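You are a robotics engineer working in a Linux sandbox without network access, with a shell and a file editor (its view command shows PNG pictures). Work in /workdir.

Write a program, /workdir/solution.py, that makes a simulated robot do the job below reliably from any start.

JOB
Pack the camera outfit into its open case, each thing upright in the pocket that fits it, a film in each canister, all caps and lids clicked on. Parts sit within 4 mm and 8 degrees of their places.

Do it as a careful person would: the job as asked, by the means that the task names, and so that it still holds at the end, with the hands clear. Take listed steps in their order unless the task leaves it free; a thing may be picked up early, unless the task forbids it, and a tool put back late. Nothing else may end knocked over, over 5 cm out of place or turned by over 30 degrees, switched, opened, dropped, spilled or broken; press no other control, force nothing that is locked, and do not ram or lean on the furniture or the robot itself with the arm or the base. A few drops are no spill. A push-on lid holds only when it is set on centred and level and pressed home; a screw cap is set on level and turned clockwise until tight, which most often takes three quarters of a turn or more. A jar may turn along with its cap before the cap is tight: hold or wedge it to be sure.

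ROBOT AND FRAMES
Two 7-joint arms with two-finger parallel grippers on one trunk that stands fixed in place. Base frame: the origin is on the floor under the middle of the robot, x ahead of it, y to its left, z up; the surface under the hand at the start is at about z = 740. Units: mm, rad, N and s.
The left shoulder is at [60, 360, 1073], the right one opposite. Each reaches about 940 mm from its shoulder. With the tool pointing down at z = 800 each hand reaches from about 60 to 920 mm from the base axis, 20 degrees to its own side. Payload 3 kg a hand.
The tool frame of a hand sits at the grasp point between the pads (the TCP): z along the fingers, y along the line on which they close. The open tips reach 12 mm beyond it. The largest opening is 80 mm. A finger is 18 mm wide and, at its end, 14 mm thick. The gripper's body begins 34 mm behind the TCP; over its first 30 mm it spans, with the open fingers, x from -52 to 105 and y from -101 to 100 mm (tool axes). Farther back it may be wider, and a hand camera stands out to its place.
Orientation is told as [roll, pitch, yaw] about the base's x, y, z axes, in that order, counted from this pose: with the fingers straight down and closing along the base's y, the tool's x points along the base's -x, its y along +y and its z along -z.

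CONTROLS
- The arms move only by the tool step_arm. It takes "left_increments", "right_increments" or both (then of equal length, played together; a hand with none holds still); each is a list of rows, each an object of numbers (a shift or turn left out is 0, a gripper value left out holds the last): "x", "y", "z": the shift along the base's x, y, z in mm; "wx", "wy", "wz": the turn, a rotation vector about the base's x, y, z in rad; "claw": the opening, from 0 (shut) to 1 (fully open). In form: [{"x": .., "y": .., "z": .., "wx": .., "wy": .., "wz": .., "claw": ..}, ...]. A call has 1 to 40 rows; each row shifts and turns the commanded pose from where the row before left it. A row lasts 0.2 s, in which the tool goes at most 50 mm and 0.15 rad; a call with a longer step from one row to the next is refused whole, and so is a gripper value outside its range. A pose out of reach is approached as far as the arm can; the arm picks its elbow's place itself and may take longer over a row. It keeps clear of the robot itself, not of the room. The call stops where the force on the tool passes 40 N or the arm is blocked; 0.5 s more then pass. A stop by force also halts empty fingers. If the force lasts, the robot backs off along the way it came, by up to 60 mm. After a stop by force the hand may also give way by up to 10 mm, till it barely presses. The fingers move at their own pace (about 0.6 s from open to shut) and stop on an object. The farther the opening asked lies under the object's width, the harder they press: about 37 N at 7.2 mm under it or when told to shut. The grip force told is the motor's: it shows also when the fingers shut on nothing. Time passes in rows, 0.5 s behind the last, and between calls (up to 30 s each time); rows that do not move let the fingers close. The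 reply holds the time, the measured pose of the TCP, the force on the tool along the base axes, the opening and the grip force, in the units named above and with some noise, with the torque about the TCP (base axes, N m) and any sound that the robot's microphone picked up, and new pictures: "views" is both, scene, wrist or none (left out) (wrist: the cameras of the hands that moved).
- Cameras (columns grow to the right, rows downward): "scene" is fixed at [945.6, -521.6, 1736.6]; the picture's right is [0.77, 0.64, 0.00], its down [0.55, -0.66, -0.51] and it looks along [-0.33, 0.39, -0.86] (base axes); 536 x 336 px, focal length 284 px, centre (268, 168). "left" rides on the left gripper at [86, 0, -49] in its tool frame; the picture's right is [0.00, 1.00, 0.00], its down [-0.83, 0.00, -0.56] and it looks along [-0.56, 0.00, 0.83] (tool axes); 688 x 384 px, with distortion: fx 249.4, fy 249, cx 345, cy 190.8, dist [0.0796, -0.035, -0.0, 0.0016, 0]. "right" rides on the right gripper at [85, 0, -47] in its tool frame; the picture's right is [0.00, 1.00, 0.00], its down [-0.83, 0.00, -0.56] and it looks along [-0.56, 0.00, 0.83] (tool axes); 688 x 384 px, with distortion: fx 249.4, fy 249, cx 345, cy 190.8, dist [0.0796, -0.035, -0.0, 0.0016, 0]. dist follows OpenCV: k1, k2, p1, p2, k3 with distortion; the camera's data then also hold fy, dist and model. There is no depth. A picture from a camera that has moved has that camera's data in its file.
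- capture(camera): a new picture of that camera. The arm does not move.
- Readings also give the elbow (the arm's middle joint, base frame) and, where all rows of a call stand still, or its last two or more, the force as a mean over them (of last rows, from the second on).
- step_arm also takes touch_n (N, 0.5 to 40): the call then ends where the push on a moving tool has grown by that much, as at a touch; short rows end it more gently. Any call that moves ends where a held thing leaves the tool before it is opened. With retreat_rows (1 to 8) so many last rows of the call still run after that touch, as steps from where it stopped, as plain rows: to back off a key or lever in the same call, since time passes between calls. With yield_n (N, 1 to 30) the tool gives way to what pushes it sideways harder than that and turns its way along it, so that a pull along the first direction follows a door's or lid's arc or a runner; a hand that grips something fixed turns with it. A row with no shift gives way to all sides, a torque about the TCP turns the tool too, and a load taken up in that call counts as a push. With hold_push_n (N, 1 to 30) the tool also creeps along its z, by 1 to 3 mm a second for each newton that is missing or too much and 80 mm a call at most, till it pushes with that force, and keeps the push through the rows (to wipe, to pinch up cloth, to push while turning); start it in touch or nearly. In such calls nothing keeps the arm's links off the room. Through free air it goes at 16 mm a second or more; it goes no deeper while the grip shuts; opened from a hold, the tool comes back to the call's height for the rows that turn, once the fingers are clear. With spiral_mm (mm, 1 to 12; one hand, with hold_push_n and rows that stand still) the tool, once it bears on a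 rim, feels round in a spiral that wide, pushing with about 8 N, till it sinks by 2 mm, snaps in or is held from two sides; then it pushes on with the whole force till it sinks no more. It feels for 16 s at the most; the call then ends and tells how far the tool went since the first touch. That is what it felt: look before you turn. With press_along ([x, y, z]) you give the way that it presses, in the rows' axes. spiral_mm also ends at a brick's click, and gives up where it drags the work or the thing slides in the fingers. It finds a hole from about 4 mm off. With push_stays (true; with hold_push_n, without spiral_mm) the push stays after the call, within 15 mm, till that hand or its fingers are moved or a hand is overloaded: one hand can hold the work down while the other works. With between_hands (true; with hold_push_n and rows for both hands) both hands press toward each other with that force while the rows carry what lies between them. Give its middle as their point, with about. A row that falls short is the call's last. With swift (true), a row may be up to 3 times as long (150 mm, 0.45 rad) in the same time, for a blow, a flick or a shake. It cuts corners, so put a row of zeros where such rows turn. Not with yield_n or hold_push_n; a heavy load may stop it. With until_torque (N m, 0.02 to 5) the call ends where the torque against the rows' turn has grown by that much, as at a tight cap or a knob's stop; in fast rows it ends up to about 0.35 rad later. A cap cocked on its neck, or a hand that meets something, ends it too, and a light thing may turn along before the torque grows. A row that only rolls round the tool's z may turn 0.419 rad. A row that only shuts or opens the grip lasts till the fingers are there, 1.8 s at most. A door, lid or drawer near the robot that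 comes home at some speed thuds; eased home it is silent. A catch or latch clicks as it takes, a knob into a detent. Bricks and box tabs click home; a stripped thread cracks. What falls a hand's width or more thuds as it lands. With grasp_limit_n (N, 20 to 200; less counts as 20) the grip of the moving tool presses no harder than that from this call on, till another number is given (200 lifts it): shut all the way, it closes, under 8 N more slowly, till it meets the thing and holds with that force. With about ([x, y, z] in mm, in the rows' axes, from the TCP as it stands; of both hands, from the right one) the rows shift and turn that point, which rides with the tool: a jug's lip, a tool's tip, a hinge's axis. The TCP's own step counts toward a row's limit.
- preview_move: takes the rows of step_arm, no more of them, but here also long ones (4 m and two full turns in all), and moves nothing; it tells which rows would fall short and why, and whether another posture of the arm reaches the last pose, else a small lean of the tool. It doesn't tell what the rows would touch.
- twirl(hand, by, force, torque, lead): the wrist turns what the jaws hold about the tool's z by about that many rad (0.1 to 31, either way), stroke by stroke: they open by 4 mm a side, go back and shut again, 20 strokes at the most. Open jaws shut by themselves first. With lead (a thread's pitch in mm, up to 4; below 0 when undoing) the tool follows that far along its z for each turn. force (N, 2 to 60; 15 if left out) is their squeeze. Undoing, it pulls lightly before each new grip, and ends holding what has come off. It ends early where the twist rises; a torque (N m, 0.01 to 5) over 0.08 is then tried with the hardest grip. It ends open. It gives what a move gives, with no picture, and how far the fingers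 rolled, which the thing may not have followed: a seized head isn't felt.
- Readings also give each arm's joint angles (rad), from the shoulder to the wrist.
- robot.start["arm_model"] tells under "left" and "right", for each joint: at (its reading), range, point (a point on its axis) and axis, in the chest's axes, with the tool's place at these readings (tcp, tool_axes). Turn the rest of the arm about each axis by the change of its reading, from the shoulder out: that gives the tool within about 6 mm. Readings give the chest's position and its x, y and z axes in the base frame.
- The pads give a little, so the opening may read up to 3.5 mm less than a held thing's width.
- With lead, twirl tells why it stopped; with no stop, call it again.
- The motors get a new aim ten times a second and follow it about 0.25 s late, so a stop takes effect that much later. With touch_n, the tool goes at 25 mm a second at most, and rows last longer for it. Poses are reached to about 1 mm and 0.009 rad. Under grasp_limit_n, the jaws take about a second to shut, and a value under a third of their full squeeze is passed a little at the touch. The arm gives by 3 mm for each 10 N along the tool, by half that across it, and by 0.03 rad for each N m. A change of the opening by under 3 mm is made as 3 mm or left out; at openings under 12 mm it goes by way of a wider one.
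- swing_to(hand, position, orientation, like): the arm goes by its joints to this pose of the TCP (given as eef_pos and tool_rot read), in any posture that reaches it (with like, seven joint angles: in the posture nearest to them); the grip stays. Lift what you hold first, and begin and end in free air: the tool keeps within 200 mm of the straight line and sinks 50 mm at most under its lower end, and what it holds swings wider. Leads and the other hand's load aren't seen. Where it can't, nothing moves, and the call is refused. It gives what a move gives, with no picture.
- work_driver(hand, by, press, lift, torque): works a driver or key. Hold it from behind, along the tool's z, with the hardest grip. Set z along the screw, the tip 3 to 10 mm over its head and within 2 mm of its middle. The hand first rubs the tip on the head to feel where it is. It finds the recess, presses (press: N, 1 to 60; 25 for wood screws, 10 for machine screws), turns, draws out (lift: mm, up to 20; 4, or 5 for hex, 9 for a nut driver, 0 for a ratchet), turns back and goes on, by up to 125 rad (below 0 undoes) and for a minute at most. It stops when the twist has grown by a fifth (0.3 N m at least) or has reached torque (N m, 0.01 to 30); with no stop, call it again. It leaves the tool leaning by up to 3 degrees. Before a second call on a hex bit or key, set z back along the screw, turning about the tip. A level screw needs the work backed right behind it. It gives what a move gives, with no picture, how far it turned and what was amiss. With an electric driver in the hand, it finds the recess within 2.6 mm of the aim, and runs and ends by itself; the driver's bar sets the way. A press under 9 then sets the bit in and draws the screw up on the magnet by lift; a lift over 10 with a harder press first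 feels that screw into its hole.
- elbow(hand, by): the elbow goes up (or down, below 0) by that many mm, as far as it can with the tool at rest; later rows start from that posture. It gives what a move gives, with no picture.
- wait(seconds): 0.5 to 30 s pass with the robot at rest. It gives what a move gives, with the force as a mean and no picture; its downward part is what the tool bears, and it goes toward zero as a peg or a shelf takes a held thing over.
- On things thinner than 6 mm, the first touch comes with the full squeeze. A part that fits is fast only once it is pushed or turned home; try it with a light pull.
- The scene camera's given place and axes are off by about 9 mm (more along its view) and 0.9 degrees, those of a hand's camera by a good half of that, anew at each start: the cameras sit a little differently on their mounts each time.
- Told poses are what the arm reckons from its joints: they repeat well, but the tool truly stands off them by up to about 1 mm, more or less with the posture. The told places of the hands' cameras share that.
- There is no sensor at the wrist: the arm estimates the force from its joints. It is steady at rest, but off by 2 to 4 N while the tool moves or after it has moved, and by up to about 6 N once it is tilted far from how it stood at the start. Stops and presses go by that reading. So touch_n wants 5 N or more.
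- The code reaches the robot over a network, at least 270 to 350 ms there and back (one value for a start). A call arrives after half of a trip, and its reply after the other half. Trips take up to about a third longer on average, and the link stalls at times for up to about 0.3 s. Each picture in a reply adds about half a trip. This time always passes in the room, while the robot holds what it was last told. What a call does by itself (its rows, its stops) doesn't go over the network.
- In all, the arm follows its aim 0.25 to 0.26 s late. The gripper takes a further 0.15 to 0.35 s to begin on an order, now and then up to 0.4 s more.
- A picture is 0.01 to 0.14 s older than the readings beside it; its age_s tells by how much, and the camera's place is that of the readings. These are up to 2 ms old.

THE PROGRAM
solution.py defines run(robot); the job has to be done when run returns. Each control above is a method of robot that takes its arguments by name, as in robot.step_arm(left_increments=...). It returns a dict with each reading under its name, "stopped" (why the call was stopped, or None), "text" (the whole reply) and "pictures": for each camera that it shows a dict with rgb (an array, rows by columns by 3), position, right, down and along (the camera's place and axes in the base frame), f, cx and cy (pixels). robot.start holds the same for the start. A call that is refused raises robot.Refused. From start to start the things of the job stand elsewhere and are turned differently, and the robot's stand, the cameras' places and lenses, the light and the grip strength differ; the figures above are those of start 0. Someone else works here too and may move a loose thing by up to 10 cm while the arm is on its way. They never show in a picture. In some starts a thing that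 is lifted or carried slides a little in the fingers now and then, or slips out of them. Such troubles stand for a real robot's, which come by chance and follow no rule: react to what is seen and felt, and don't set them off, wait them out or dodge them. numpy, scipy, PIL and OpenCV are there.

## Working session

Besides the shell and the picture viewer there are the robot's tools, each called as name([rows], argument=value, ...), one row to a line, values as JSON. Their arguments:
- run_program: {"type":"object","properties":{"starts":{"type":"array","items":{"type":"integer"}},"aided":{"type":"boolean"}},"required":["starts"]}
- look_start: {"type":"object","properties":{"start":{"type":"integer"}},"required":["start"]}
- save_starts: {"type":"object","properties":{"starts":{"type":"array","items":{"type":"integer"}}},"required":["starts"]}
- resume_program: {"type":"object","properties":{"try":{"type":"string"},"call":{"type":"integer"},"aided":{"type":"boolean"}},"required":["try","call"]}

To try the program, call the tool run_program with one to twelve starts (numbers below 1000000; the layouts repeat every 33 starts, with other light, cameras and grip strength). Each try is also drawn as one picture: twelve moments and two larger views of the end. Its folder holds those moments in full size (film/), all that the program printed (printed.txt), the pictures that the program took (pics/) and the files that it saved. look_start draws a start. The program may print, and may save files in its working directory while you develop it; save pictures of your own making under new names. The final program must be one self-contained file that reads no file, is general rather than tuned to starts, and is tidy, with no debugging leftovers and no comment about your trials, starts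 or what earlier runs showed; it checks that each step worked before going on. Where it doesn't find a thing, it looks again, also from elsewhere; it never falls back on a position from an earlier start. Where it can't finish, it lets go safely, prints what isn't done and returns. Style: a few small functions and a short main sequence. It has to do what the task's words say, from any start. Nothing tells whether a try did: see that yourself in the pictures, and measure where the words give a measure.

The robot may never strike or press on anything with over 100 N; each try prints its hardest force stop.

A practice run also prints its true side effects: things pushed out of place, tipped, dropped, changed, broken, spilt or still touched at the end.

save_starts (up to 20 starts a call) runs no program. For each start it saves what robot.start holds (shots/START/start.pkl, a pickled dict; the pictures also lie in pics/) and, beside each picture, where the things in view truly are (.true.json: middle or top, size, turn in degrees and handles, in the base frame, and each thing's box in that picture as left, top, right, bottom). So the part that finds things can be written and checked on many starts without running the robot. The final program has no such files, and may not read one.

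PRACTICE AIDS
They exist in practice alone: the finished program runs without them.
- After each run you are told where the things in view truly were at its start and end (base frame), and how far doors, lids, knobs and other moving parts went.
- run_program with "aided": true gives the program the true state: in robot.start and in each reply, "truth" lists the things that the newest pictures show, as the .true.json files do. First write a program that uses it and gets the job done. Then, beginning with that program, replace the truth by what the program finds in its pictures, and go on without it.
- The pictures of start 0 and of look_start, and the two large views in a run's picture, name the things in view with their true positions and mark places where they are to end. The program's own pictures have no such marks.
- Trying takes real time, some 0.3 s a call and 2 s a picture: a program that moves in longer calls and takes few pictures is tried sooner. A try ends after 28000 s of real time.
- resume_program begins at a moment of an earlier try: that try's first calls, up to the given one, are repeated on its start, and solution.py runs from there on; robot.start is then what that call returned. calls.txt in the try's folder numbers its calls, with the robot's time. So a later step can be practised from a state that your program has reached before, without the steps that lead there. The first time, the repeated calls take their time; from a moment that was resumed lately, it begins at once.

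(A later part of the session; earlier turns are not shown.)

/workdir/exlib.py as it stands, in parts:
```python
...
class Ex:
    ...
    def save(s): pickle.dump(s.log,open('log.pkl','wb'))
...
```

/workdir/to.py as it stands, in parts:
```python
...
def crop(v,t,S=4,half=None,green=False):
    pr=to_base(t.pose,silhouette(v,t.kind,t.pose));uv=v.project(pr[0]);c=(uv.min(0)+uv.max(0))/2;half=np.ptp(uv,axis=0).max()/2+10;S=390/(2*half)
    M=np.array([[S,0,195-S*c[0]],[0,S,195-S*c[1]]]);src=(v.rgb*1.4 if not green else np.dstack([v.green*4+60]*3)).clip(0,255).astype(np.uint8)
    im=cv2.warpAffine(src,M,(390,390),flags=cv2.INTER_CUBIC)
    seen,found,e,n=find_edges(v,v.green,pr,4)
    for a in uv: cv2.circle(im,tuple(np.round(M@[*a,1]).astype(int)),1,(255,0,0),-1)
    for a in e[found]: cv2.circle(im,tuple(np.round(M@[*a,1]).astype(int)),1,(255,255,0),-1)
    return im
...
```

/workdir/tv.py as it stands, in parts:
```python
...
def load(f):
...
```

```bash
cd /workdir && cat src/i_job.py
```

```text
# ---------------------------------------------------------------- making room

WALL = pose_of(0, 173.6, 56)  # where the left hand pinches the case's wall, with the jaws WALL_OPENING apart on the way there
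WALL_OPENING = 20
LIGHTEN = pose_of(z=4)  # takes some of the case's weight
HIDDEN = 4.0  # the trouble of a thing that no hand can get at


def gap_between(thing, blocks):
    balls = np.vstack([beads(block, 8) for block in thing.blocks()])
    return (distance(balls[:, :3], blocks) - balls[:, 3]).min()


def free_spots(world, thing, grip, wanted, reserved):
    """Yields, the nearest first, stances that leave the thing in the open, where a wanted grip can take it up again."""
    blocks, spots = world.blocks(thing), world.mat[np.linalg.norm(world.mat - thing.pose[:3], axis=1).argsort()]
    others = placed(CASE_BULK, world.case) + blocks_of(t for t in world.loose if t is not thing) + list(reserved)
    spans = {side: np.hypot(spots[:, 0] - 60, spots[:, 1] - 360 * s) for side, s in SIDES.items()}
    spots = spots[(spans[grip.side] < 760 + 120 * abs(grip.hold[4])) & (np.min([spans[g.side] for g in wanted], 0) < 750)
                  & (spots[:, 0] > 330) & (distance(spots + [0, 0, 10], others) > min(thing.kind.size[:2]) / 2 + 42)]
    for spot, turn in itertools.product(spots[:120], [0] if is_round(thing.kind) else [0, 0.6, -0.6, 1.2, -1.2, 2, -2, 3]):
        aside = Thing(thing.kind, pose_of(*spot, yaw=thing.pose[5] + turn))
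        if gap_between(aside, others) > 40 and (put := stance(grip, aside, blocks, (16,))) and put.gap == ROOMY:
            nudged = [Thing(aside.kind, aside.pose + pose_of(yaw=yaw)) for yaw in (-0.12, 0.12)]
            if any(all((take := stance(g, t, blocks, (16,))) and take.gap == ROOMY for t in nudged) for g in wanted):
                yield put


def move_aside(world, thing, wanted=(), reserved=(), patience=2):
    """Stands the thing on a free spot, and before it the neighbours that keep the hand from it."""
    wanted = wanted or list(grips(thing.kind, [0]))
    for grip, take in sorted(takes(thing, world.blocks(thing)), key=lambda way: -merit(*way))[:5]:
        for put in itertools.islice(free_spots(world, thing, grip, wanted, reserved), 5):
            if can_carry(thing, grip, take, put, world.blocks(thing)):
                say("ASIDE", thing.kind.name, thing.pose[:2].round(), put.pose[:2].round(), grip.side, grip.hold[4], round(take.gap, 1))  # DEV
                return set_down(world, pick_up(world, thing, grip, take), put)
    crowd, room = hindrance(world, thing)
    if not (patience and crowd):
        raise Setback(f"found no way to move the {thing.kind.name}")
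    for other in crowd:
        if other in world.loose:
            move_aside(world, other, (), [*reserved, *room], patience - 1)
    return move_aside(world, thing, wanted, reserved, patience - 1)


def hindrance(world, thing):
    """The fewest neighbours that bar a way of taking the thing, and the room that the arm needs for that way."""
    options = []
    for grip, take in takes(thing, world.fixed()):
        poses = compose(take.pose, grip.hold) + UP * [[0], [0.5], [1]]
        if crowd := in_the_way(world, [(grip.side, poses, take.opening)], [], thing):
            links = [Block(link[:3], np.full(3, link[3]), link[3], np.eye(3)) for link in posture(grip.side, poses)[2][0]]
            options.append((crowd, links + placed([drum(200, -12, 160), drum(92, 100, 290)], poses[0])))
    return min(options, key=lambda option: len(option[0]), default=([], []))


def in_the_way(world, hands, blocks, but=None):
    """The loose things that would be too near these blocks or the hands, each given as (side, poses, opening)."""
    def hit(thing):
        if gap_between(thing, blocks) < min(12, gap_between(thing, placed(CASE_BULK, world.case)) - 0.5):
            return True
        return any(clearance(side, poses, hand_beads(side, opening), thing.blocks()).min() < 4 for side, poses, opening in hands)
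    return [thing for thing in world.loose if thing is not but and hit(thing)]


def wall_hold(side, case):
    return compose(case, WALL * [1, SIDES[side], 1, 1, 1, 1])


def trouble(thing, blocks):
    """How awkward the blocks make it to take the thing: 0 for not at all, up to 2, and HIDDEN where there is no way."""
    return next((1.2 * abs(grip.hold[4]) + (ROOMY - take.gap) / 4 for grip, take in takes(thing, blocks)), HIDDEN)


def trouble_after(world, thing, shift):
    """As trouble, once the case has been slid by that much, give or take a little."""
    return max(trouble(thing, world.fixed(shift + pose_of(4, y))) for y in (-5, 5))


def sweep(world, legs):
    """What sliding the case along the legs takes: the hands' poses and the room that the case sweeps."""
    shifts = np.vstack([np.linspace(0, legs[0], 5), np.linspace(legs[0], sum(legs), 5)])
    hands = [(side, wall_hold(side, world.case) + np.vstack([shifts, UP, sum(legs) + UP]), WALL_OPENING) for side in SIDES]
    room = [block for shift in shifts for block in placed(CASE_BULK, world.case + shift)]
    return hands, room


def plan_slide(world, stuck):
    """The legs of the slide that frees most of these things with least clearing."""
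    options = []
    for x, y in itertools.product((-60, -100, -140, -180), (0, 70, -70, 140, -140, 210, -210)):
        legs = [pose_of(x), pose_of(y=y)]
        hands, room = sweep(world, legs)
        crowd = in_the_way(world, hands, room)
        if all(posture(side, poses)[0].all() for side, poses, _ in hands) and not set(crowd) & set(stuck):
            troubles = [trouble_after(world, thing, sum(legs)) for thing in stuck]
            if min(troubles) < HIDDEN:
                options.append((sum(troubles) + 0.7 * len(crowd) + (abs(y) - x / 2) / 250, legs))
    if not options:
        raise Setback("found no way to the things behind the lid")
    return min(options, key=lambda option: option[0])[1]


def drag(world, shift):
    """Moves both hands, and the case between them, by a short shift."""
    arms, count = list(world.arms.values()), int(length(shift) / 4) + 1
    reply = world.robot.step_arm(**{f"{arm.side}_increments": arm.rows(arm.aim + shift, count) for arm in arms})
    moved = pose_of(*np.subtract(reply["left_eef_pos"], world.arms["left"].pose[:3])[:2])
    world.case = world.case + moved
    for arm in arms:
        arm.note(reply)
        arm.clear = arm.clear + moved
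    if reply["stopped"]:
        raise Setback("the case did not slide")


def slide(world, legs):
    """Pinches both side walls of the case and slides it along the legs."""
    arms = list(world.arms.values())
    for arm in sorted(arms, key=lambda arm: -arm.reply["time_s"]):
        arm.unwind(world.blocks())
        arm.spread(WALL_OPENING, world.blocks())
        arm.travel(wall_hold(arm.side, world.case) + UP, world.blocks())
    mark("slide", None)  # DEV
    track_case(world, [arm.look() for arm in arms])
    for arm in arms:
        arm.reach(wall_hold(arm.side, world.case) + UP)
        if not arm.lower(arm.clear[2] - UP[2]):
            raise Setback("the fingers met something beside the case's wall")
        arm.jaws(0)
    for leg in [LIGHTEN, *(leg for leg in legs if length(leg) > 6), -LIGHTEN]:
        count = int(length(leg) / 156) + 1
        for _ in range(count):
            drag(world, leg / count)
    for arm in arms:
        let_go(arm, WALL_OPENING)
    track_case(world, [arm.look() for arm in arms])


def make_room(world):
    """Slides the case off any things behind its lid, stands them in the open and slides it back; tells whether it had to."""
    x, y = (world.home - world.case)[:2]
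    away = np.hypot(x, y) > 25
    stuck = [thing for thing in world.loose if trouble(thing, [GROUND]) < HIDDEN
             and (trouble_after(world, thing, pose_of(x, y)) if away else trouble(thing, world.fixed())) == HIDDEN]
    if not (away or stuck):
        return False
    legs = [pose_of(y=y), pose_of(x)] if away else plan_slide(world, stuck)
    say("SLIDE", [t.kind.name for t in stuck], sum(legs)[:2])  # DEV
    hands, room = sweep(world, legs)
    freed = sorted((thing for thing in stuck if trouble(thing, world.fixed()) < HIDDEN), key=lambda thing: thing.pose[0])
    for thing in freed + in_the_way(world, hands, room):
        if thing in world.loose:
            move_aside(world, thing, (), room + placed([box((-130, 260), (-210, 210), (0, 100))], world.home))
    slide(world, legs)
    return True


# ---------------------------------------------------------------- standing up what has fallen


def meet(giver, taker):
    """The hands meet in front of the robot, and the empty one takes the fallen thing by its top."""
    fallen, kind, s = giver.kind, giver.kind.upright, SIDES[giver.side]
    grip = [grip for grip in grips(kind, [0]) if grip.width == fallen.size[1]][-1]
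    if fallen in FALLEN:
        top, given, taken = [1, 0, 0], [0, -1, -2 * s], [0, -1, 2 * s]  # turns in eighths
    else:
        top, given, taken = [0, 0, -1], [-2 * s, 1, 0], [2 * s, -1, 0]
    taker.jaws(grip.width + 16)
    giver.reach(compose(np.r_[500, 0, TABLE + 250, np.multiply(given, np.pi / 4)], giver.hold))
    held = Thing(fallen, compose(giver.pose, inverse(giver.hold)))
    spot = np.multiply(top, grip.hold[2] - kind.size[2] / 2) + [0, 0, fallen.size[2] / 2]
    goal = np.r_[to_base(held.pose, spot), np.multiply(taken, np.pi / 4)]
    taker.reach(compose(goal, 2 * UP))
    mark("meet", held); say("pale", fallen in FALLEN and [paleness(arm.look().mask([]), held) for arm in (giver, taker)])  # DEV
    if fallen in FALLEN and sum(paleness(arm.look().mask([]), held) for arm in (giver, taker)) < -0.25:
        giver.hold = compose(pose_of(yaw=np.pi), giver.hold)
        raise Setback(f"the {fallen.name} lay the other way round")
    if not taker.move(goal, pace=5, touch_n=10):
        raise Setback(f"the {taker.side} hand met something on its way to the {fallen.name}")
    taker.jaws(0)
    if not grip.width - 11 < taker.width < grip.width + 2:
        raise Setback(f"the {taker.side} hand missed the {fallen.name}")
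    taker.take(kind, grip.hold)
    giver.clear = compose(giver.pose, 2 * UP)
    let_go(giver, grip.width + 16)


def hand_over(world, giver):
    """The meeting of the hands, begun and ended at their places of rest."""
    taker = next(arm for arm in world.arms.values() if arm is not giver)
    for arm in (giver, taker):
        arm.unwind(world.blocks(), 0)
    try:
        meet(giver, taker)
    finally:
        come_clear(world)
        for arm in (taker, giver):
            arm.reach(arm.rest)
            arm.unwind(world.blocks())


def stand_up(world, thing):
    """Picks the thing up with its top away from the hand's camera, and hands it over."""
    wanted = [grip for grip in grips(thing.kind, (0, -0.15, -0.3)) if grip.hold[5] == 0]
    ways = [(grip, take) for grip in wanted if (take := stance(grip, thing, world.blocks(), (16, 9)))]
    if ways:
        say("RIGHT", thing.kind.name, thing.pose.round(2))  # DEV
        hand_over(world, pick_up(world, thing, *max(ways, key=lambda way: merit(*way))))
    else:
        move_aside(world, thing, wanted)


# ---------------------------------------------------------------- the job


def next_seat(world):
    """The seat that is due. One whose thing is missing, or that has been tried too often, waits for the others."""
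    at_hand = {thing.kind for thing in world.loose}
    due = [seat for seat in world.todo if seat is in_pocket(world.todo, seat.pose)[0]]
    seat = min(due, key=lambda seat: (seat.kind not in at_hand, world.tries[seat] // 7))
    world.tries[seat] += 1
    return seat


def fill(world, seat):
    """Packs a thing into the seat or, where no one grip serves at both ends, stands it where one does."""
    goal = Thing(seat.kind, compose(world.case, seat.pose))
    puts = [(grip, put) for grip in grips(seat.kind, UPRIGHT) if (put := stance(grip, goal, world.blocks()))]
    things = [thing for thing in world.loose if thing.kind is seat.kind]
    if not (puts and things):
        raise Setback(f"found no {'way to seat the ' * bool(things)}{seat.kind.name}")
    ways = [(thing, grip, take, put) for thing in things for grip, put in puts if (take := stance(grip, thing, world.blocks(), (16, 9)))]
    for thing, grip, take, put in sorted(ways, key=lambda way: -merit(*way[1:])):
        if can_carry(thing, grip, take, put, world.blocks(thing)):
            say("PACK", thing.kind.name, thing.pose[:2].round(), grip.side, grip.hold[2:].round(2), round(take.gap, 1), round(put.gap, 1))  # DEV
            return insert(world, pick_up(world, thing, grip, take), seat, put)
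    best = max(merit(grip, put) for grip, put in puts)
    thing = max(things, key=lambda thing: max((merit(*way) for way in takes(thing, world.blocks(thing))), default=-99))
    return move_aside(world, thing, [grip for grip, put in puts if merit(grip, put) > best - 1.5])


def free_hands(world):
    """Brings both hands clear and empty."""
    come_clear(world)
    for arm in world.arms.values():
        if arm.kind:
            thing, grip = Thing(arm.kind, compose(arm.pose, inverse(arm.hold))), Grip(arm.side, arm.hold, arm.width)
            spots = free_spots(world, thing, grip, list(grips(arm.kind, [0])), [])
            if not (put := next(spots, None)):
                raise Setback(f"found no spot for the {arm.kind.name}")
            set_down(world, arm, put)


def work(world):
    """Does what is due next; tells whether all is done."""
    free_hands(world)
    if world.home is None:
        find_case(world)
        take_stock(world, [view for side in SIDES for view in calibrate(world, side) + survey(world, side)], FOUND)
        world.home = world.case
    search(world)
    fallen = [thing for thing in world.loose if thing.kind.upright]
    if make_room(world):
        return False
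    if fallen:
        stand_up(world, fallen[0])
    elif world.todo:
        fill(world, next_seat(world))
    return not world.todo and length(world.case - world.home) < 25


def withdraw(world):
    free_hands(world)
    for arm in world.arms.values():
        arm.park(world.blocks())
    return True


def persist(step, world, rounds, patience):
    """Repeats the step till it is done, or has failed that often with nothing packed in between."""
    setbacks = Counter()
    for _ in range(rounds):
        try:
            if step(world):
                return
        except (Setback, world.robot.Refused) as setback:
            print("setback:", setback)
            say("SETBACK", setback)  # DEV
            setbacks[len(world.todo)] += 1
            if setbacks[len(world.todo)] >= patience:
                return


def run(robot):
    world = World(robot)
    persist(work, world, 80, 8)
    persist(withdraw, world, 4, 4)
    print("not packed: " + ", ".join(seat.kind.name for seat in world.todo) if world.todo else "all packed")
```

```bash
cd /workdir && sh build.sh && (OMP_NUM_THREADS=1 nohup python3 tmc.py q $(seq 100 2 198) > mc/a.out 2>&1 &) ; cd /workdir && (OMP_NUM_THREADS=1 nohup python3 tmc.py q $(seq 101 2 199) > mc/b.out 2>&1 &) ; cat src/h_handle.py
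```

```text
# ---------------------------------------------------------------- picking up and setting down


def sight(world, arm):
    return arm.look().mask(placed(CASE_BULK, world.case))


def check_hold(world, arm):
    """Measures where the held thing sits in the fingers, which have set its turn."""
    view, pose = sight(world, arm), compose(arm.pose, inverse(arm.hold))
    held, share = measure([view], Thing(arm.kind, pose), [5, 3, 2], (0, 1))
    say("held", (compose(inverse(held.pose), arm.pose) - arm.hold).round(3), round(share, 2))  # DEV
    for slip in (0, 12, 24):
        lower, better = measure([view], Thing(arm.kind, pose - pose_of(z=slip)), [5, 3, 2], (0, 1, 2))
        if lower.pose[2] < pose[2] - 5 and better > max(share + 0.1, 0.5):
            arm.hold[:3] = compose(inverse(lower.pose), arm.pose)[:3]
            raise Setback(f"the {arm.kind.name} slid in the fingers")
    if share > 0.35:
        arm.hold[:2] = compose(inverse(held.pose), arm.pose)[:2]


def pick_up(world, thing, grip, take):
    """Measures the thing from just above, grips it and lifts it."""
    arm = world.use(grip.side)
    arm.spread(take.opening, world.blocks())
    arm.travel(compose(take.pose, grip.hold) + UP, world.blocks())
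    mark("hover", thing)  # DEV
    seen, share = remeasure(sight(world, arm), thing)
    say("seen", (seen.pose - thing.pose).round(3), round(share, 2))  # DEV
    world.loose.remove(thing)
    if share < FOUND or length(seen.pose - thing.pose) > 14:
        world.loose += [] if share < FOUND else [seen]
        raise Setback(f"the {thing.kind.name} is not where it was")
    goal = compose(take.pose + seen.pose - thing.pose, grip.hold)
    arm.reach(goal + UP)
    if not arm.lower(goal[2]) and arm.pose[2] > goal[2] + 2.5:
        raise Setback(f"the hand met something on its way to the {thing.kind.name}")
    arm.jaws(0)
    if not min(thing.kind.size[:2]) - 4 < arm.width < grip.width + 2:
        raise Setback(f"the fingers missed the {thing.kind.name}")
    arm.take(thing.kind, grip.hold + pose_of(z=arm.pose[2] - goal[2]))
    arm.retreat()
    mark("lifted", thing)  # DEV
    check_hold(world, arm)
    return arm


def let_go(arm, opening):
    arm.kind = None
    arm.jaws(opening)
    arm.retreat()


def come_clear(world):
    """Takes both hands back into free air, whatever the step before has left them in."""
    for arm in world.arms.values():
        if not arm.kind and length(arm.pose - arm.clear) > 6:
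            arm.jaws(min(arm.width + 9, 80))
        arm.retreat()


def set_down(world, arm, put):
    """Stands the held thing on the mat, by touch, and measures where it stands."""
    thing, goal = Thing(arm.kind, put.pose), compose(put.pose, arm.hold)
    world.use(arm.side).travel(goal + UP, world.blocks())
    arm.lower(TABLE)
    let_go(arm, put.opening)
    mark("set", thing)  # DEV
    seen, share = remeasure(sight(world, arm), thing)
    say("stands", (seen.pose - thing.pose).round(3), round(share, 2))  # DEV
    if share < FOUND:
        raise Setback(f"the {thing.kind.name} does not stand where it was put")
    world.loose.append(seen)


def seat_views(world, arm, entry):
    """Pictures of the case from beside the seat and from right above it."""
    views = arm.tour(arm.nearby(entry, (45, 25, 10), arm.beads(), world.blocks()), world.blocks())
    arm.travel(entry, world.blocks())
    return views + [arm.look()]


def find_base(world, seat, views, hidden):
    """The true pose of the canister or lens under the seat."""
    stack = in_pocket(world.packed, seat.pose)
    base, others = stack[0], placed(blocks_of(thing for thing in world.packed if thing not in stack), world.case)
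    views = [view.mask(others + placed(hidden, view.tool)) for view in views]
    pose, agree, visible = fit_edges(compose(world.case, base.pose), [0, 1], top_outlines(views, base.kind), [6, 4, 2], doubt=3.0)
    say("base", (pose - compose(world.case, base.pose)).round(2), agree, visible)  # DEV
    if agree < 0.4 * visible:
        track_case(world, views, hidden)
        raise Setback(f"the packed {base.kind.name} is not where it was")
    return pose


def is_home(arm, goal):
    return arm.pose[2] < goal[2] + 3.3


def touch_down(arm, goal, height):
    arm.move(goal + pose_of(z=height), pace=8)
    arm.settle(goal)
    arm.lower(goal[2] - 3)
    say("lowered", (arm.pose - goal).round(3))  # DEV


def push_in(arm, goal):
    """Lowers the held thing into its hole, feeling for it if need be; tells whether it is home."""
    touch_down(arm, goal, 37)
    for spiral in (5, 0):
        if not is_home(arm, goal):
            arm.feel(spiral)
    return is_home(arm, goal)


def click_on(arm, goal):
    """Presses a lid or cap on, feeling for its place if need be; tells whether it clicked."""
    arm.clicked = False
    touch_down(arm, goal, 14)
    arm.press(goal[2])
    if not arm.clicked:
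        arm.feel(3)
        arm.press(goal[2])
    return arm.clicked


def insert(world, arm, seat, put):
    """Measures the seat from close by and puts the held thing there."""
    place = compose(inverse(world.case), put.pose)
    mark("seat", seat)  # DEV
    views = seat_views(world, arm, compose(put.pose, arm.hold) + UP)
    if seat.kind in (FILM, *COVERS):
        goal = compose(np.r_[find_base(world, seat, views, arm.held)[:2], put.pose[2:]], arm.hold)
    else:
        track_case(world, views, arm.held)
        goal = compose(compose(world.case, place), arm.hold)
    arm.clear = goal + UP
    if not (click_on(arm, goal) if seat.kind in COVERS else push_in(arm, goal)):
        if seat.kind in COVERS and seat.kind in world.strayed:  # it may have landed on its top
            arm.kind = upturned(seat.kind)
        raise Setback(f"the {seat.kind.name} did not go home")
    say("seated", True, (arm.pose - goal).round(3))  # DEV
    let_go(arm, put.opening)
    mark("after", seat); arm.look()  # DEV
    world.todo.remove(seat)
    world.packed.append(seat)
```

```bash
cd /workdir && cat src/g_world.py; ls runs/029_start204 runs/029_start204/film; ls runs/029_start204/pics | wc -l; cat runs/029_start204/printed.txt
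```

```text
# ---------------------------------------------------------------- what is where

GROUND = box((100, 1200), (-800, 800), (TABLE - 45, TABLE - 5))
UNSEEN = box((150, 1200), (-800, 800), (TABLE, TABLE + 100))  # the room that things not yet found may take up
# From where the left hand looks over the table: x, y, pitch and yaw.
SURVEY = [(470, 150, 0.2, 0), (470, 450, 0.2, 0), (690, 480, 0.3, 0), (690, 230, 0.3, 0), (750, 480, 0.3, -1.6),
          (900, 500, 0.6, -3.0), (900, 220, 0.6, -3.3), (860, 30, 0.6, -3.5), (560, 350, 0.3, -3.1)]


class World:
    def __init__(self, robot):
        self.robot, self.arms = robot, {side: Arm(robot, side) for side in SIDES}
        self.case, self.home, self.mat = None, None, np.zeros((0, 3))
        self.loose, self.packed, self.todo = [], [], list(seats())
        self.strayed, self.tries = set(), Counter()  # the kinds that had to be searched for; the tries at each seat

    def missing(self):
        return list((Counter(seat.kind for seat in self.todo) - Counter(thing.sort for thing in self.loose)).elements())

    def fixed(self, shift=0.0):
        return [GROUND] + placed(CASE_PARTS + blocks_of(self.packed), self.case + shift)

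    def blocks(self, without=None):
        return self.fixed() + blocks_of(thing for thing in self.loose if thing is not without)

    def use(self, side):
        """This side's arm, with the other one out of its way."""
        for arm in self.arms.values():
            if arm.side != side:
                arm.park(self.blocks())
        if not self.arms[side].kind:
            self.arms[side].unwind(self.blocks())
        return self.arms[side]


def find_case(world):
    """The rough pose of the case, from the first pictures or else from other places."""
    arms = world.arms.values()
    score, world.case = spot_case([View(world.robot.start["pictures"][arm.side], arm) for arm in arms], POCKETS)
    for arm, y in itertools.product(arms, (200, 400)):
        if score < 0.45:
            score, world.case = spot_case(arm.tour([pose_of(560, y * SIDES[arm.side], TABLE + 330)], [UNSEEN]), POCKETS)
    if score < 0.45:
        raise Setback("the case was not found")


def calibrate(world, side):
    """Finds the hand camera's true mount and the case's exact pose from pictures of the pockets."""
    arm, s = world.use(side), SIDES[side]
    stands = [(-20, 0, 220, 0, 0), (-30, 50, 145, 0.45, 0), (-30, -50, 145, 0.45, 0), (-60, 0, 160, -0.3, 0),
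              (-30, 0, 160, 0, s), (-30, 0, 160, 0, -1.1 * s), (-30, 0, 160, 0.3, -2 * s)]
    views = [view.mask([]) for view in arm.tour([world.case + pose_of(*stand) for stand in stands], world.fixed() + [UNSEEN])]
    rough, outlines = spot_case(views[:1], POCKETS)[1], pocket_outlines(views, POCKETS)
    world.case, agree, visible = fit_edges(rough, [0, 1, 2, 5], outlines, [14, 12, 9, 7, 5, 4, 3, 2], [arm.mount])
    if agree < 0.6 * visible:
        arm.mount[:] = 0
        raise Setback(f"the {side} camera could not be calibrated")
    arm.tint[:] = foam_tint(views[0], world.case)
    return views


def track_case(world, views, hidden=()):
    """Measures the case anew by its empty pockets."""
    empty = [pocket for pocket in POCKETS if not in_pocket(world.packed, pocket[1:])]
    screens = placed(CASE_WALLS + blocks_of(world.packed), world.case)
    views = [view.mask(screens + placed(hidden, view.tool)) for view in views]
    for radii, doubt in (([7, 5, 3, 2], 5.0), ([30, 22, 15, 10, 7, 5, 3, 2], 30.0)):
        case, agree, visible = fit_edges(world.case, [0, 1, 5], pocket_outlines(views, empty), radii, doubt=doubt, within=2.0)
        say("track", (case - world.case).round(3), agree, visible)  # DEV
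        if agree >= 0.68 * visible:
            world.case = case
            return
    raise Setback("the case is not where it was")


def survey(world, side):
    """Pictures of this side of the table, from above all that may stand on it."""
    arm, blocks = world.arms[side], world.fixed() + [UNSEEN]
    arm.travel([*arm.nearby(arm.aim, range(0, 160, 20), arm.beads(), blocks), arm.rest][0], world.blocks())
    poses = [pose_of(x, y * SIDES[side], TABLE + 285, pitch, yaw * SIDES[side]) for x, y, pitch, yaw in SURVEY]
    return world.use(side).tour(poses, blocks)


def take_stock(world, views, least):
    """Forgets the things that have left their places and looks for all that are missing."""
    views = [view.mask(placed(CASE_BULK + blocks_of(world.packed), world.case)) for view in views]
    world.loose = [thing for thing in world.loose if not vanished(views, thing)]
    grid, marked, on_mat = footprints(views)
    marked &= distance(grid + [0, 0, 6], blocks_of(world.loose)) > 5
    world.mat = max(world.mat, grid[::8, ::8][ndimage.binary_erosion(on_mat, iterations=25)[::8, ::8]], key=len)
    kinds = {*world.missing(), *(kind for kind in FALLEN if kind.upright in world.missing() and world.home is not None)}
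    found = [(score, thing) for score, thing in guesses(views, kinds, grid, marked) if score > least]
    world.loose += pick_out(found, world.missing(), world.loose)
    say("stock", [(t.kind.name, t.pose[:2].round().tolist()) for t in world.loose], "missing", [k.name for k in world.missing()])  # DEV


def search(world):
    """Looks for missing things, first with the hand that worked last."""
    views = []
    world.strayed.update(world.missing())
    for side, least in zip(sorted(SIDES, key=lambda side: -world.arms[side].reply["time_s"]), (0.55, FOUND)):
        if world.missing():
            views += survey(world, side)
            take_stock(world, views, least)


runs/029_start204:
calls.txt
film
film.png
pics
printed.txt
solution.py

runs/029_start204/film:
00_0s.png
01_37s.png
02_78s.png
03_166s.png
04_235s.png
05_332s.png
06_463s.png
07_646s.png
08_842s.png
09_1039s.png
10_1215s.png
11_1353s.png
316
setback: the film slipped
setback: the fallen film lay the other way round
setback: the fallen film lay the other way round
all packed
```

```bash
cd /workdir && ls runs/029_start204/pics | head -5; ls runs/029_start204/pics | tail -3; python3 - <<'E'
import json,glob
for r in (204,205):
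  for f in sorted(glob.glob(f'runs/029_start{r}/pics/*.json')):
    d=json.load(open(f))
    p=d.get('position')
    if p and abs(p[1])<200 and p[0]<560 and abs(d['right'][2])>0.3: print(f,[round(x) for x in p],[round(x,2) for x in d['along']])
E
head -c 600 runs/029_start204/calls.txt; grep -n "def paleness" -A16 src/*.py
```

```text
000_left.json
000_left.png
000_right.json
000_right.png
000_scene.json
733_left.png
735_left.json
735_left.png
1 3.6 s step_arm
2 5.0 s step_arm
3 5.4 s capture
4 7.4 s step_arm
5 7.7 s capture
6 10.1 s step_arm
7 10.4 s capture
8 13.4 s step_arm
9 13.8 s capture
10 16.4 s step_arm
11 16.8 s capture
12 21.0 s step_arm
13 21.3 s capture
14 23.8 s step_arm
15 24.1 s capture
16 26.6 s step_arm
17 30.4 s step_arm
18 30.8 s capture
19 34.0 s step_arm
20 34.3 s capture
21 37.1 s step_arm
22 37.4 s capture
23 40.4 s step_arm
24 40.8 s capture
25 45.0 s step_arm
26 45.3 s capture
27 48.7 s step_arm
28 49.0 s capture
29 52.3 s step_arm
30 52.6 s capture
31 55.4 s step_arm
32 55.7 s capture
33 59.5 s step_arm
34src/c_find.py:60:def paleness(view, thing):
src/c_find.py-61-    """How much paler its pale spots show than those at the other end: above 0 if it is taken the right way round."""
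src/c_find.py-62-    spots = to_base(thing.pose, np.multiply(thing.kind.pale, [[[1, 1, 1]], [[-1, 1, 1]]]))
src/c_find.py-63-    pixels = view.project(spots[:, np.linalg.norm(spots[0] - view.frame()[0], axis=1).argsort()[:6]])
src/c_find.py-64-    pale, other = np.log(sample(view.plane(red=1), pixels) + 10)
src/c_find.py-65-    return np.mean((pale - other) * sample(view.free, pixels).min(0))
src/c_find.py-66-
src/c_find.py-67-
src/c_find.py-68-def facing(views, thing):
src/c_find.py-69-    """Turns the camera, or a thing that lies on its side, the right way round."""
src/c_find.py-70-    backward = (thing.kind is CAMERA or thing.kind in FALLEN) and sum(paleness(view, thing) ** 3 for view in views) < 0
src/c_find.py-71-    return Thing(thing.kind, thing.pose + pose_of(yaw=np.pi * backward))
src/c_find.py-72-
src/c_find.py-73-
src/c_find.py-74-def solidity(views, grid):
src/c_find.py-75-    """How far the views, the near ones most, show something other than the mat at each point."""
src/c_find.py-76-    solid, seen = 1e-12, 2e-12
```

```bash
cd /workdir && cat runs/029_start204/pics/735_left.json | head -c 900; echo; ls runs/029_start204/pics | grep png | tr '\n' ' ' | sed 's/.png//g; s/_left/L/g; s/_right/R/g'; echo; grep -c capture runs/029_start204/calls.txt; wc -l runs/029_start204/calls.txt; cat mc/a.out mc/b.out
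```

```text
{"position": [606.0, 260.7, 897.9], "right": [1.0, 0.009, 0.0007], "down": [0.007, -0.826, 0.5637], "along": [0.0056, -0.5637, -0.826], "f": 249.4, "cx": 345.0, "cy": 190.8, "fy": 249.0, "dist": [0.0796, -0.035, -0.0, 0.0016, 0], "model": "radial", "age_s": 0.044}
000L 000R 000_scene 004L 006L 009L 011L 014L 016L 019L 023L 025L 028L 030L 033L 035L 038L 040L 043L 047R 050R 052R 054R 057R 060R 062R 066R 069R 071R 074R 076R 079R 081R 083R 086R 091L 097L 103L 109L 114L 121L 127L 128R 146L 147R 154R 159R 167R 170R 176R 183R 188L 189R 206L 207R 212R 217R 220R 223R 234R 240R 243R 245R 254R 259R 261R 263R 273R 278R 281R 283R 293R 302R 304R 306R 308R 310R 312R 314R 316R 318R 322R 327R 336R 337L 344R 348R 353R 363R 364L 371R 374R 380R 388R 389L 402L 405L 410L 414L 416L 429R 434R 437R 439R 450R 455R 459R 461R 471R 476R 479R 481R 494R 499R 501R 503R 518L 523L 526L 528L 538R 544R 546R 548R 559L 564L 567L 569L 580L 585L 587L 589L 603L 608L 614L 618L 623L 626L 628L 640R 645R 647R 649R 663L 669L 674L 679L 684L 687L 689L 705L 710L 712L 714L 726L 731L 733L 735L 
155
684 runs/029_start204/calls.txt
```

```bash
cd /workdir && python3 - <<'E'
from PIL import Image,ImageDraw
fs=['322_right','327_right','336_right','337_left','348_right','353_right','363_right','364_left','374_right','380_right','388_right','389_left','402_left','405_left','410_left','416_left']
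W,H=400,300
im=Image.new('RGB',(4*W,4*H))
for i,f in enumerate(fs):
    p=Image.open(f'runs/029_start204/pics/{f}.png').convert('RGB').crop((245,200,445,350)).resize((W,H),Image.LANCZOS)
    if f in('337_left','364_left','389_left','322_right','348_right','374_right','402_left','405_left'): p=Image.open(f'runs/029_start204/pics/{f}.png').convert('RGB').crop((265,110,425,230)).resize((W,H),Image.LANCZOS)
    ImageDraw.Draw(p).text((4,4),f,fill=(255,255,0))
    im.paste(p,(i%4*W,i//4*H))
im.save('view/h204.png')
E
```

```text
(no output)
```

View /workdir/view/h204.png

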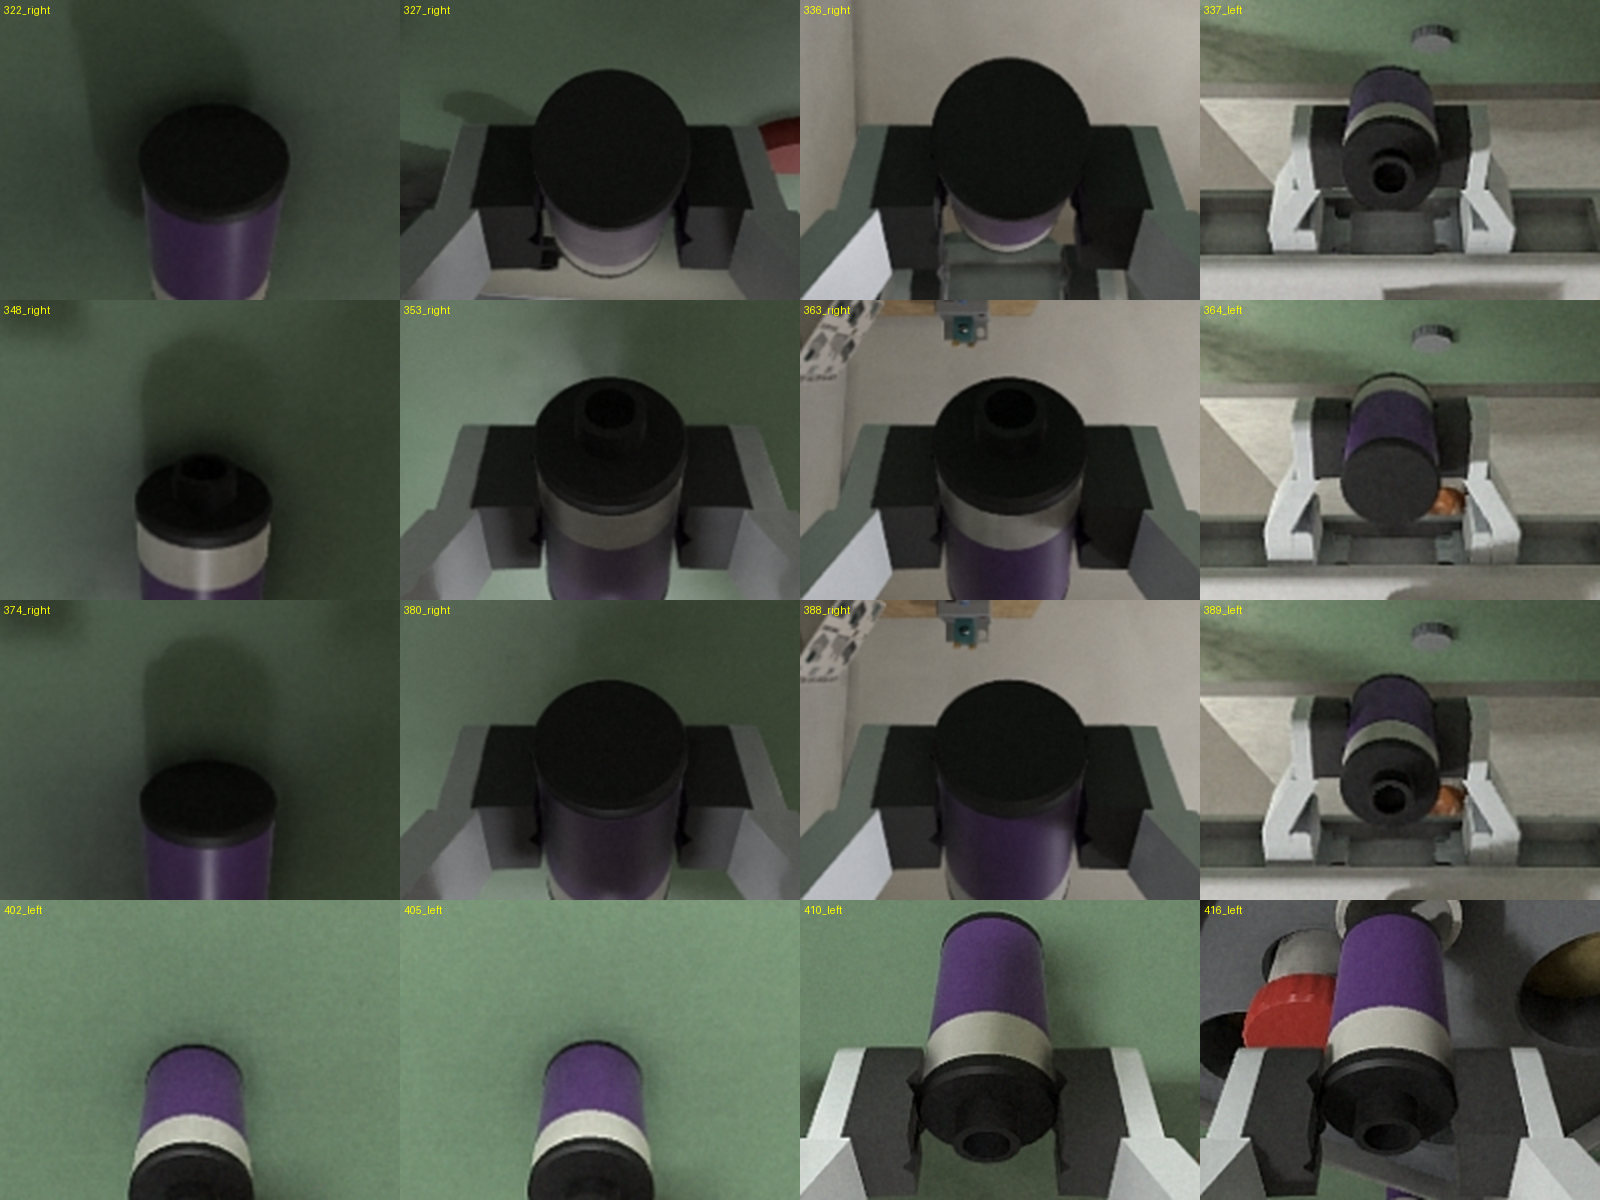

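```bash
cd /workdir && cat runs/029_start205/printed.txt; ls runs/029_start205/pics | grep png | tr '\n' ' ' | sed 's/.png//g; s/_left/L/g; s/_right/R/g'; echo; cat mc/a.out mc/b.out
```

```text
setback: the canister slipped
setback: the fallen canister lay the other way round
setback: the medium lens slipped
all packed
000L 000R 000_scene 004L 006L 008L 011L 013L 016L 018L 022L 025L 027L 030L 032L 035L 038L 040L 043L 049R 051R 053R 056R 059R 061R 065R 068R 070R 073R 075R 078R 080R 083R 085R 090L 096L 104L 110L 111R 129L 130R 137R 143R 149R 154L 155R 172L 173R 179R 184R 190R 193R 198R 204R 206R 208R 210R 213R 215R 217R 219R 221R 227L 232L 238L 245R 251R 258R 264L 265R 282L 283R 290L 295L 303L 310L 311R 328L 329R 334R 340R 348R 349L 357R 360R 365R 374R 375L 388L 391L 396L 398L 400L 414R 419R 421R 423R 436R 441R 443R 445R 454R 460R 463R 465R 477R 482R 484R 486R 496R 501R 504R 506R 517L 522L 524L 526L 536R 541R 547R 550R 555R 558R 560R 568R 573R 577R 579R 590L 595L 598L 600L 611R 616R 618R 620R 634L 639L 645L 647L 649L 651L 653L 655L 657L 659L 661L 665R 667R 669R 671R 673R 675R 677R 679R 681R 686L 691L 698L 699R 711R 715R 720R 722R 724R 735R 740R 742R 744R 759L 764L 767L 769L 779R 784R 786R 788R 801L 806L 808L 810L 822L 827L 829L 831L 841L 846L 849L 851L 
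100 1 26s aside 2 slides 0 ok 
```

```bash
cd /workdir && cat src/c_find.py src/e_grips.py
```

```text
# ---------------------------------------------------------------- finding the loose things

FOUND = 0.3  # the least share of an outline that has to agree with the pictures


def nearest_views(views, point, count):
    clear = [v for v in views if sample(v.free, v.project(point[None]))[0] > 0.5]
    return sorted(clear, key=lambda v: np.linalg.norm(v.frame()[0] - point))[:count]


def contrast(views, kind, pose, shifts=np.zeros((1, 3))):
    """For each shift of the pose: how well the outline parts something from the mat, from -1 to 1."""
    total, weight = 0.0, 10.0
    for view in views:
        probes = to_base(pose, silhouette(view, kind, pose, 6.0))
        pixels, normals = view.project(probes[0] + shifts[:, None]), across(view, probes)[1]
        inside, outside = pixels - 3 * normals, pixels + 2 * normals
        free = sample(view.free, outside, 0)
        total += (free * (sample(view.solid, inside) - sample(view.solid, outside))).sum(1)
        weight += free.sum(1)
    return total / weight


def measure(views, thing, radii, free=(0, 1, 5)):
    """The thing with its outline fitted to the views, and the share of the outline that agrees."""
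    def outlines(pose):
        return [(view, view.greenness, silhouette(view, thing.kind, pose)) for view in views]
    pose, agree, visible = fit_edges(thing.pose, [k for k in free if k < 3 or not is_round(thing.kind)], outlines, radii)
    return Thing(thing.kind, pose), agree / (visible + 10)


def remeasure(view, thing):
    """As measure, in one close view; a box may have been turned."""
    turns = [0] if is_round(thing.kind) else [0, 0.4, -0.4, np.pi / 2]
    fits = [measure([view], Thing(thing.kind, thing.pose + pose_of(yaw=turn)), [7, 5, 3]) for turn in turns]
    return max(fits, key=lambda fit: fit[1] - 0.1 * abs(fit[0].pose[5] - thing.pose[5]))


def top_outlines(views, kind):
    """For fit_edges: a packed canister's white part above the foam, or the blue glass that lies 3 mm deep in a lens."""
    def outlines(pose):
        for view in views:
            if kind is CANISTER:
                probes = silhouette(view, kind, pose, 1.5)
                yield view, -view.blue, probes[:, probes[0, :, 2] > FOAM - FLOOR + 3]
            else:
                probes = along(circle(kind.size[0] / 2 - 6, kind.size[2]), 2.0)
                far = (to_base(pose, probes[0]) - pose[:3])[:, :2] @ (pose[:3] - view.frame()[0])[:2] > 0
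                yield view, view.plane(red=1, blue=-1), probes - np.outer(far, [0, 0, 3])
    return outlines


def vanished(views, thing):
    """Whether the mat shows where the thing should be."""
    core = to_base(thing.pose, beads(parts(thing.kind)[0], 8)[:, :3])
    near = [view for view in nearest_views(views, core.mean(0), 4) if np.linalg.norm(view.frame()[0] - core.mean(0)) < 520]
    return bool(near) and np.mean([sample(view.solid, view.project(core)) for view in near]) < 0.55


def paleness(view, thing):
    """How much paler its pale spots show than those at the other end: above 0 if it is taken the right way round."""
    spots = to_base(thing.pose, np.multiply(thing.kind.pale, [[[1, 1, 1]], [[-1, 1, 1]]]))
    pixels = view.project(spots[:, np.linalg.norm(spots[0] - view.frame()[0], axis=1).argsort()[:6]])
    pale, other = np.log(sample(view.plane(red=1), pixels) + 10)
    return np.mean((pale - other) * sample(view.free, pixels).min(0))


def facing(views, thing):
    """Turns the camera, or a thing that lies on its side, the right way round."""
    backward = (thing.kind is CAMERA or thing.kind in FALLEN) and sum(paleness(view, thing) ** 3 for view in views) < 0
    return Thing(thing.kind, thing.pose + pose_of(yaw=np.pi * backward))


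def solidity(views, grid):
    """How far the views, the near ones most, show something other than the mat at each point."""
    solid, seen = 1e-12, 2e-12
    for view in views:
        pixels = view.project(grid)
        free = sample(view.free, pixels, 0) / np.linalg.norm(grid - view.frame()[0], axis=2) ** 2
        solid, seen = solid + free * sample(view.solid, pixels), seen + free
    return ndimage.gaussian_filter(solid / seen, 1)


def footprints(views):
    """Where something stands on the mat: a grid on the table, its marked cells, and those on the mat."""
    grid = np.moveaxis(np.mgrid[180:1150:3, -780:780:3, :1], 0, -1)[:, :, 0] + [0, 0, TABLE]
    low, high = (solidity(views, grid + [0, 0, height]) for height in (6, 30))
    labels, count = ndimage.label(ndimage.binary_opening(low < 0.3, iterations=3))
    if not count:
        raise Setback("the mat was not found")
    mat = cv2.convexHull(np.argwhere(labels == np.bincount(labels[labels > 0]).argmax())[:, ::-1].astype(np.int32))
    on_mat = ndimage.binary_erosion(cv2.fillConvexPoly(np.zeros(low.shape), mat, 1), iterations=3)
    return grid, on_mat & (np.maximum(low, high) > 0.65), on_mat


def guesses(views, kinds, grid, marked):
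    """Yields (score, thing): the best places for each kind on each footprint."""
    depth = ndimage.distance_transform_edt(marked) * 3
    labels, count = ndimage.label(depth > 6)
    for label, kind in itertools.product(range(1, count + 1), kinds):
        spots = grid[(labels == label) & (depth > 0.3 * min(kind.size[:2]))]
        for _ in range(3):
            if not len(spots):
                break
            middle = spots.mean(0)
            near = nearest_views(views, middle + [0, 0, 6], 6)
            yaws = [0.0] if is_round(kind) else np.arange(0, np.pi, 0.12 if kind is CAMERA else 0.26)
            scores = np.vstack([contrast(near, kind, pose_of(*middle, yaw=yaw), spots - middle) for yaw in yaws])
            turn, spot = np.unravel_index(scores.argmax(), scores.shape)
            if scores.max() < 0.25:
                break
            thing, share = measure(near, Thing(kind, pose_of(*spots[spot], yaw=yaws[turn])), [4, 4, 4])
            yield share, facing(near, thing)
            spots = spots[distance(spots, thing.blocks()) > 8]


def pick_out(found, wanted, known):
    """The best guesses that do not overlap each other or a known thing, as many of each kind as are wanted."""
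    wanted, things = list(wanted), []
    for _, thing in sorted(found, key=lambda f: -f[0]):
        core = to_base(thing.pose, beads(parts(thing.kind)[0], 8)[:, :3])
        if thing.sort in wanted and distance(core, blocks_of(things + known)).min() > 2:
            wanted.remove(thing.sort)
            things.append(thing)
    return things


# ---------------------------------------------------------------- choosing grips

Grip = namedtuple("Grip", "side hold width")  # hold: the hand's pose in the frame of the thing
Stance = namedtuple("Stance", "gap pose opening")  # pose: the thing's, turned as the hand takes or leaves it
UPRIGHT, SLANTING = (0, 0.15, -0.15, 0.3, -0.3), (0.45, 0.6, 0.7, 0.8)
UP = pose_of(z=40)  # the straight way onto a thing or a seat
ROOMY, TIGHT = 6.0, 2.0


def faces(kind, tilt):
    """Where the jaws may shut on it, as (x, y, turn, width, depth).

    The camera is held over its mount or, slanting, beside its prism.
    """
    x, y, _ = kind.size
    if kind is CAMERA:
        return [(-28, 0, np.pi, y, x)] if tilt > 0.4 else [(8, -6, turn, 46, x) for turn in (0, np.pi)]
    if is_round(kind):
        return [(0, 0, 0, y, x)]
    if kind.upright:  # leaves its top free for the other hand
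        return [(min(kind.upright.grips[-1] - 16 - x / 2, 0), 0, turn, y, x) for turn in (0, np.pi)]
    return [(0, 0, 0, y, x), (0, 0, np.pi / 2, x, y)]


def grips(kind, tilts):
    """The ways to hold such a thing. A slanting hand grips deeper, if need be askew, and at its longest reach a little short."""
    for tilt, tips, side in itertools.product(tilts, kind.grips, SIDES):
        height = max(tips - 12 * (tilt > 0.4), 2.5) + 12 * np.cos(tilt) + 9 * abs(np.sin(tilt))
        short = 6 * (tilt > 0.75 and tips > 3)
        skews = (0, 0.25, -0.25, 0.5, -0.5) if tilt > 0.4 and not is_round(kind) else (0,)
        for (x, y, turn, width, depth), skew in itertools.product(faces(kind, tilt), skews):
            cos, sin, yaw = np.cos(skew), abs(np.sin(skew)), turn + skew
            span = min(width * cos + depth * sin, (width + 22 * sin) / cos)
            yield Grip(side, pose_of(x + short * np.cos(yaw), y + short * np.sin(yaw), height, tilt, yaw), span)


def stance(grip, thing, blocks, spares=(9,)):
    """The roomiest way of having this grip on the thing, or None."""
    period = 0.2 if is_round(thing.kind) else np.pi if thing.kind in (FLASH, METER) else 2 * np.pi
    poses = np.array([thing.pose + pose_of(yaw=turn) for turn in period * np.arange(-int(13 / period), 13 / period)])
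    hands = np.c_[axes_of(poses) @ grip.hold[:3] + poses[:, :3], poses[:, 3:] + grip.hold[3:]]
    reached, twist, _ = posture(grip.side, hands)
    if not reached.any():
        return None
    best = None
    for opening in np.minimum(np.add(spares, grip.width), 80):
        gaps, hand = np.full(len(poses), ROOMY), hand_beads(grip.side, opening)
        for share in (0, 1, 0.5):
            left = gaps > TIGHT
            gaps[left] = np.minimum(gaps[left], clearance(grip.side, hands[left] + share * UP, hand, blocks))
        choice = np.where(gaps > TIGHT, gaps - np.abs(twist + 0.5) / 4, -np.inf).argmax()
        if gaps[choice] > (best.gap + 1 if best else TIGHT):
            best = Stance(gaps[choice], poses[choice], opening)
    return best


def takes(thing, blocks):
    """Yields each (grip, stance) with which the thing can be picked up, however it then hangs."""
    for grip in grips(thing.kind, UPRIGHT + SLANTING):
        if take := stance(grip, thing, blocks + thing.blocks(), (16, 9)):
            yield grip, take


def merit(grip, take, put=None):
    """Prefers room round the hand, an upright hand, square jaws and the nearer arm."""
    slant = 12 * abs(grip.hold[4]) + 6 * abs(np.sin(2 * grip.hold[5]))
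    return take.gap + (put or take).gap - slant + SIDES[grip.side] * take.pose[1] / 300 - grip.width / 50


def can_carry(thing, grip, take, put, blocks):
    hand = hand_beads(grip.side, grip.width, placed(parts(thing.kind), inverse(grip.hold)))
    return route(grip.side, compose(take.pose, grip.hold) + UP, compose(put.pose, grip.hold) + UP, hand, blocks) is not None
```

```bash
cd /workdir && python3 - <<'E'
from PIL import Image,ImageDraw
fs=['334_right','340_right','348_right','349_left','360_right','365_right','374_right','375_left','391_left','400_left','698_left','699_right']
W,H=400,300
im=Image.new('RGB',(4*W,3*H))
for i,f in enumerate(fs):
    p=Image.open(f'runs/029_start205/pics/{f}.png').convert('RGB').crop((165,100,525,370)).resize((W,H),Image.LANCZOS)
    ImageDraw.Draw(p).text((4,4),f,fill=(255,255,0))
    im.paste(p,(i%4*W,i//4*H))
im.save('view/h205.png')
E
cat mc/a.out mc/b.out
```

```text
100 1 26s aside 2 slides 0 ok 
```

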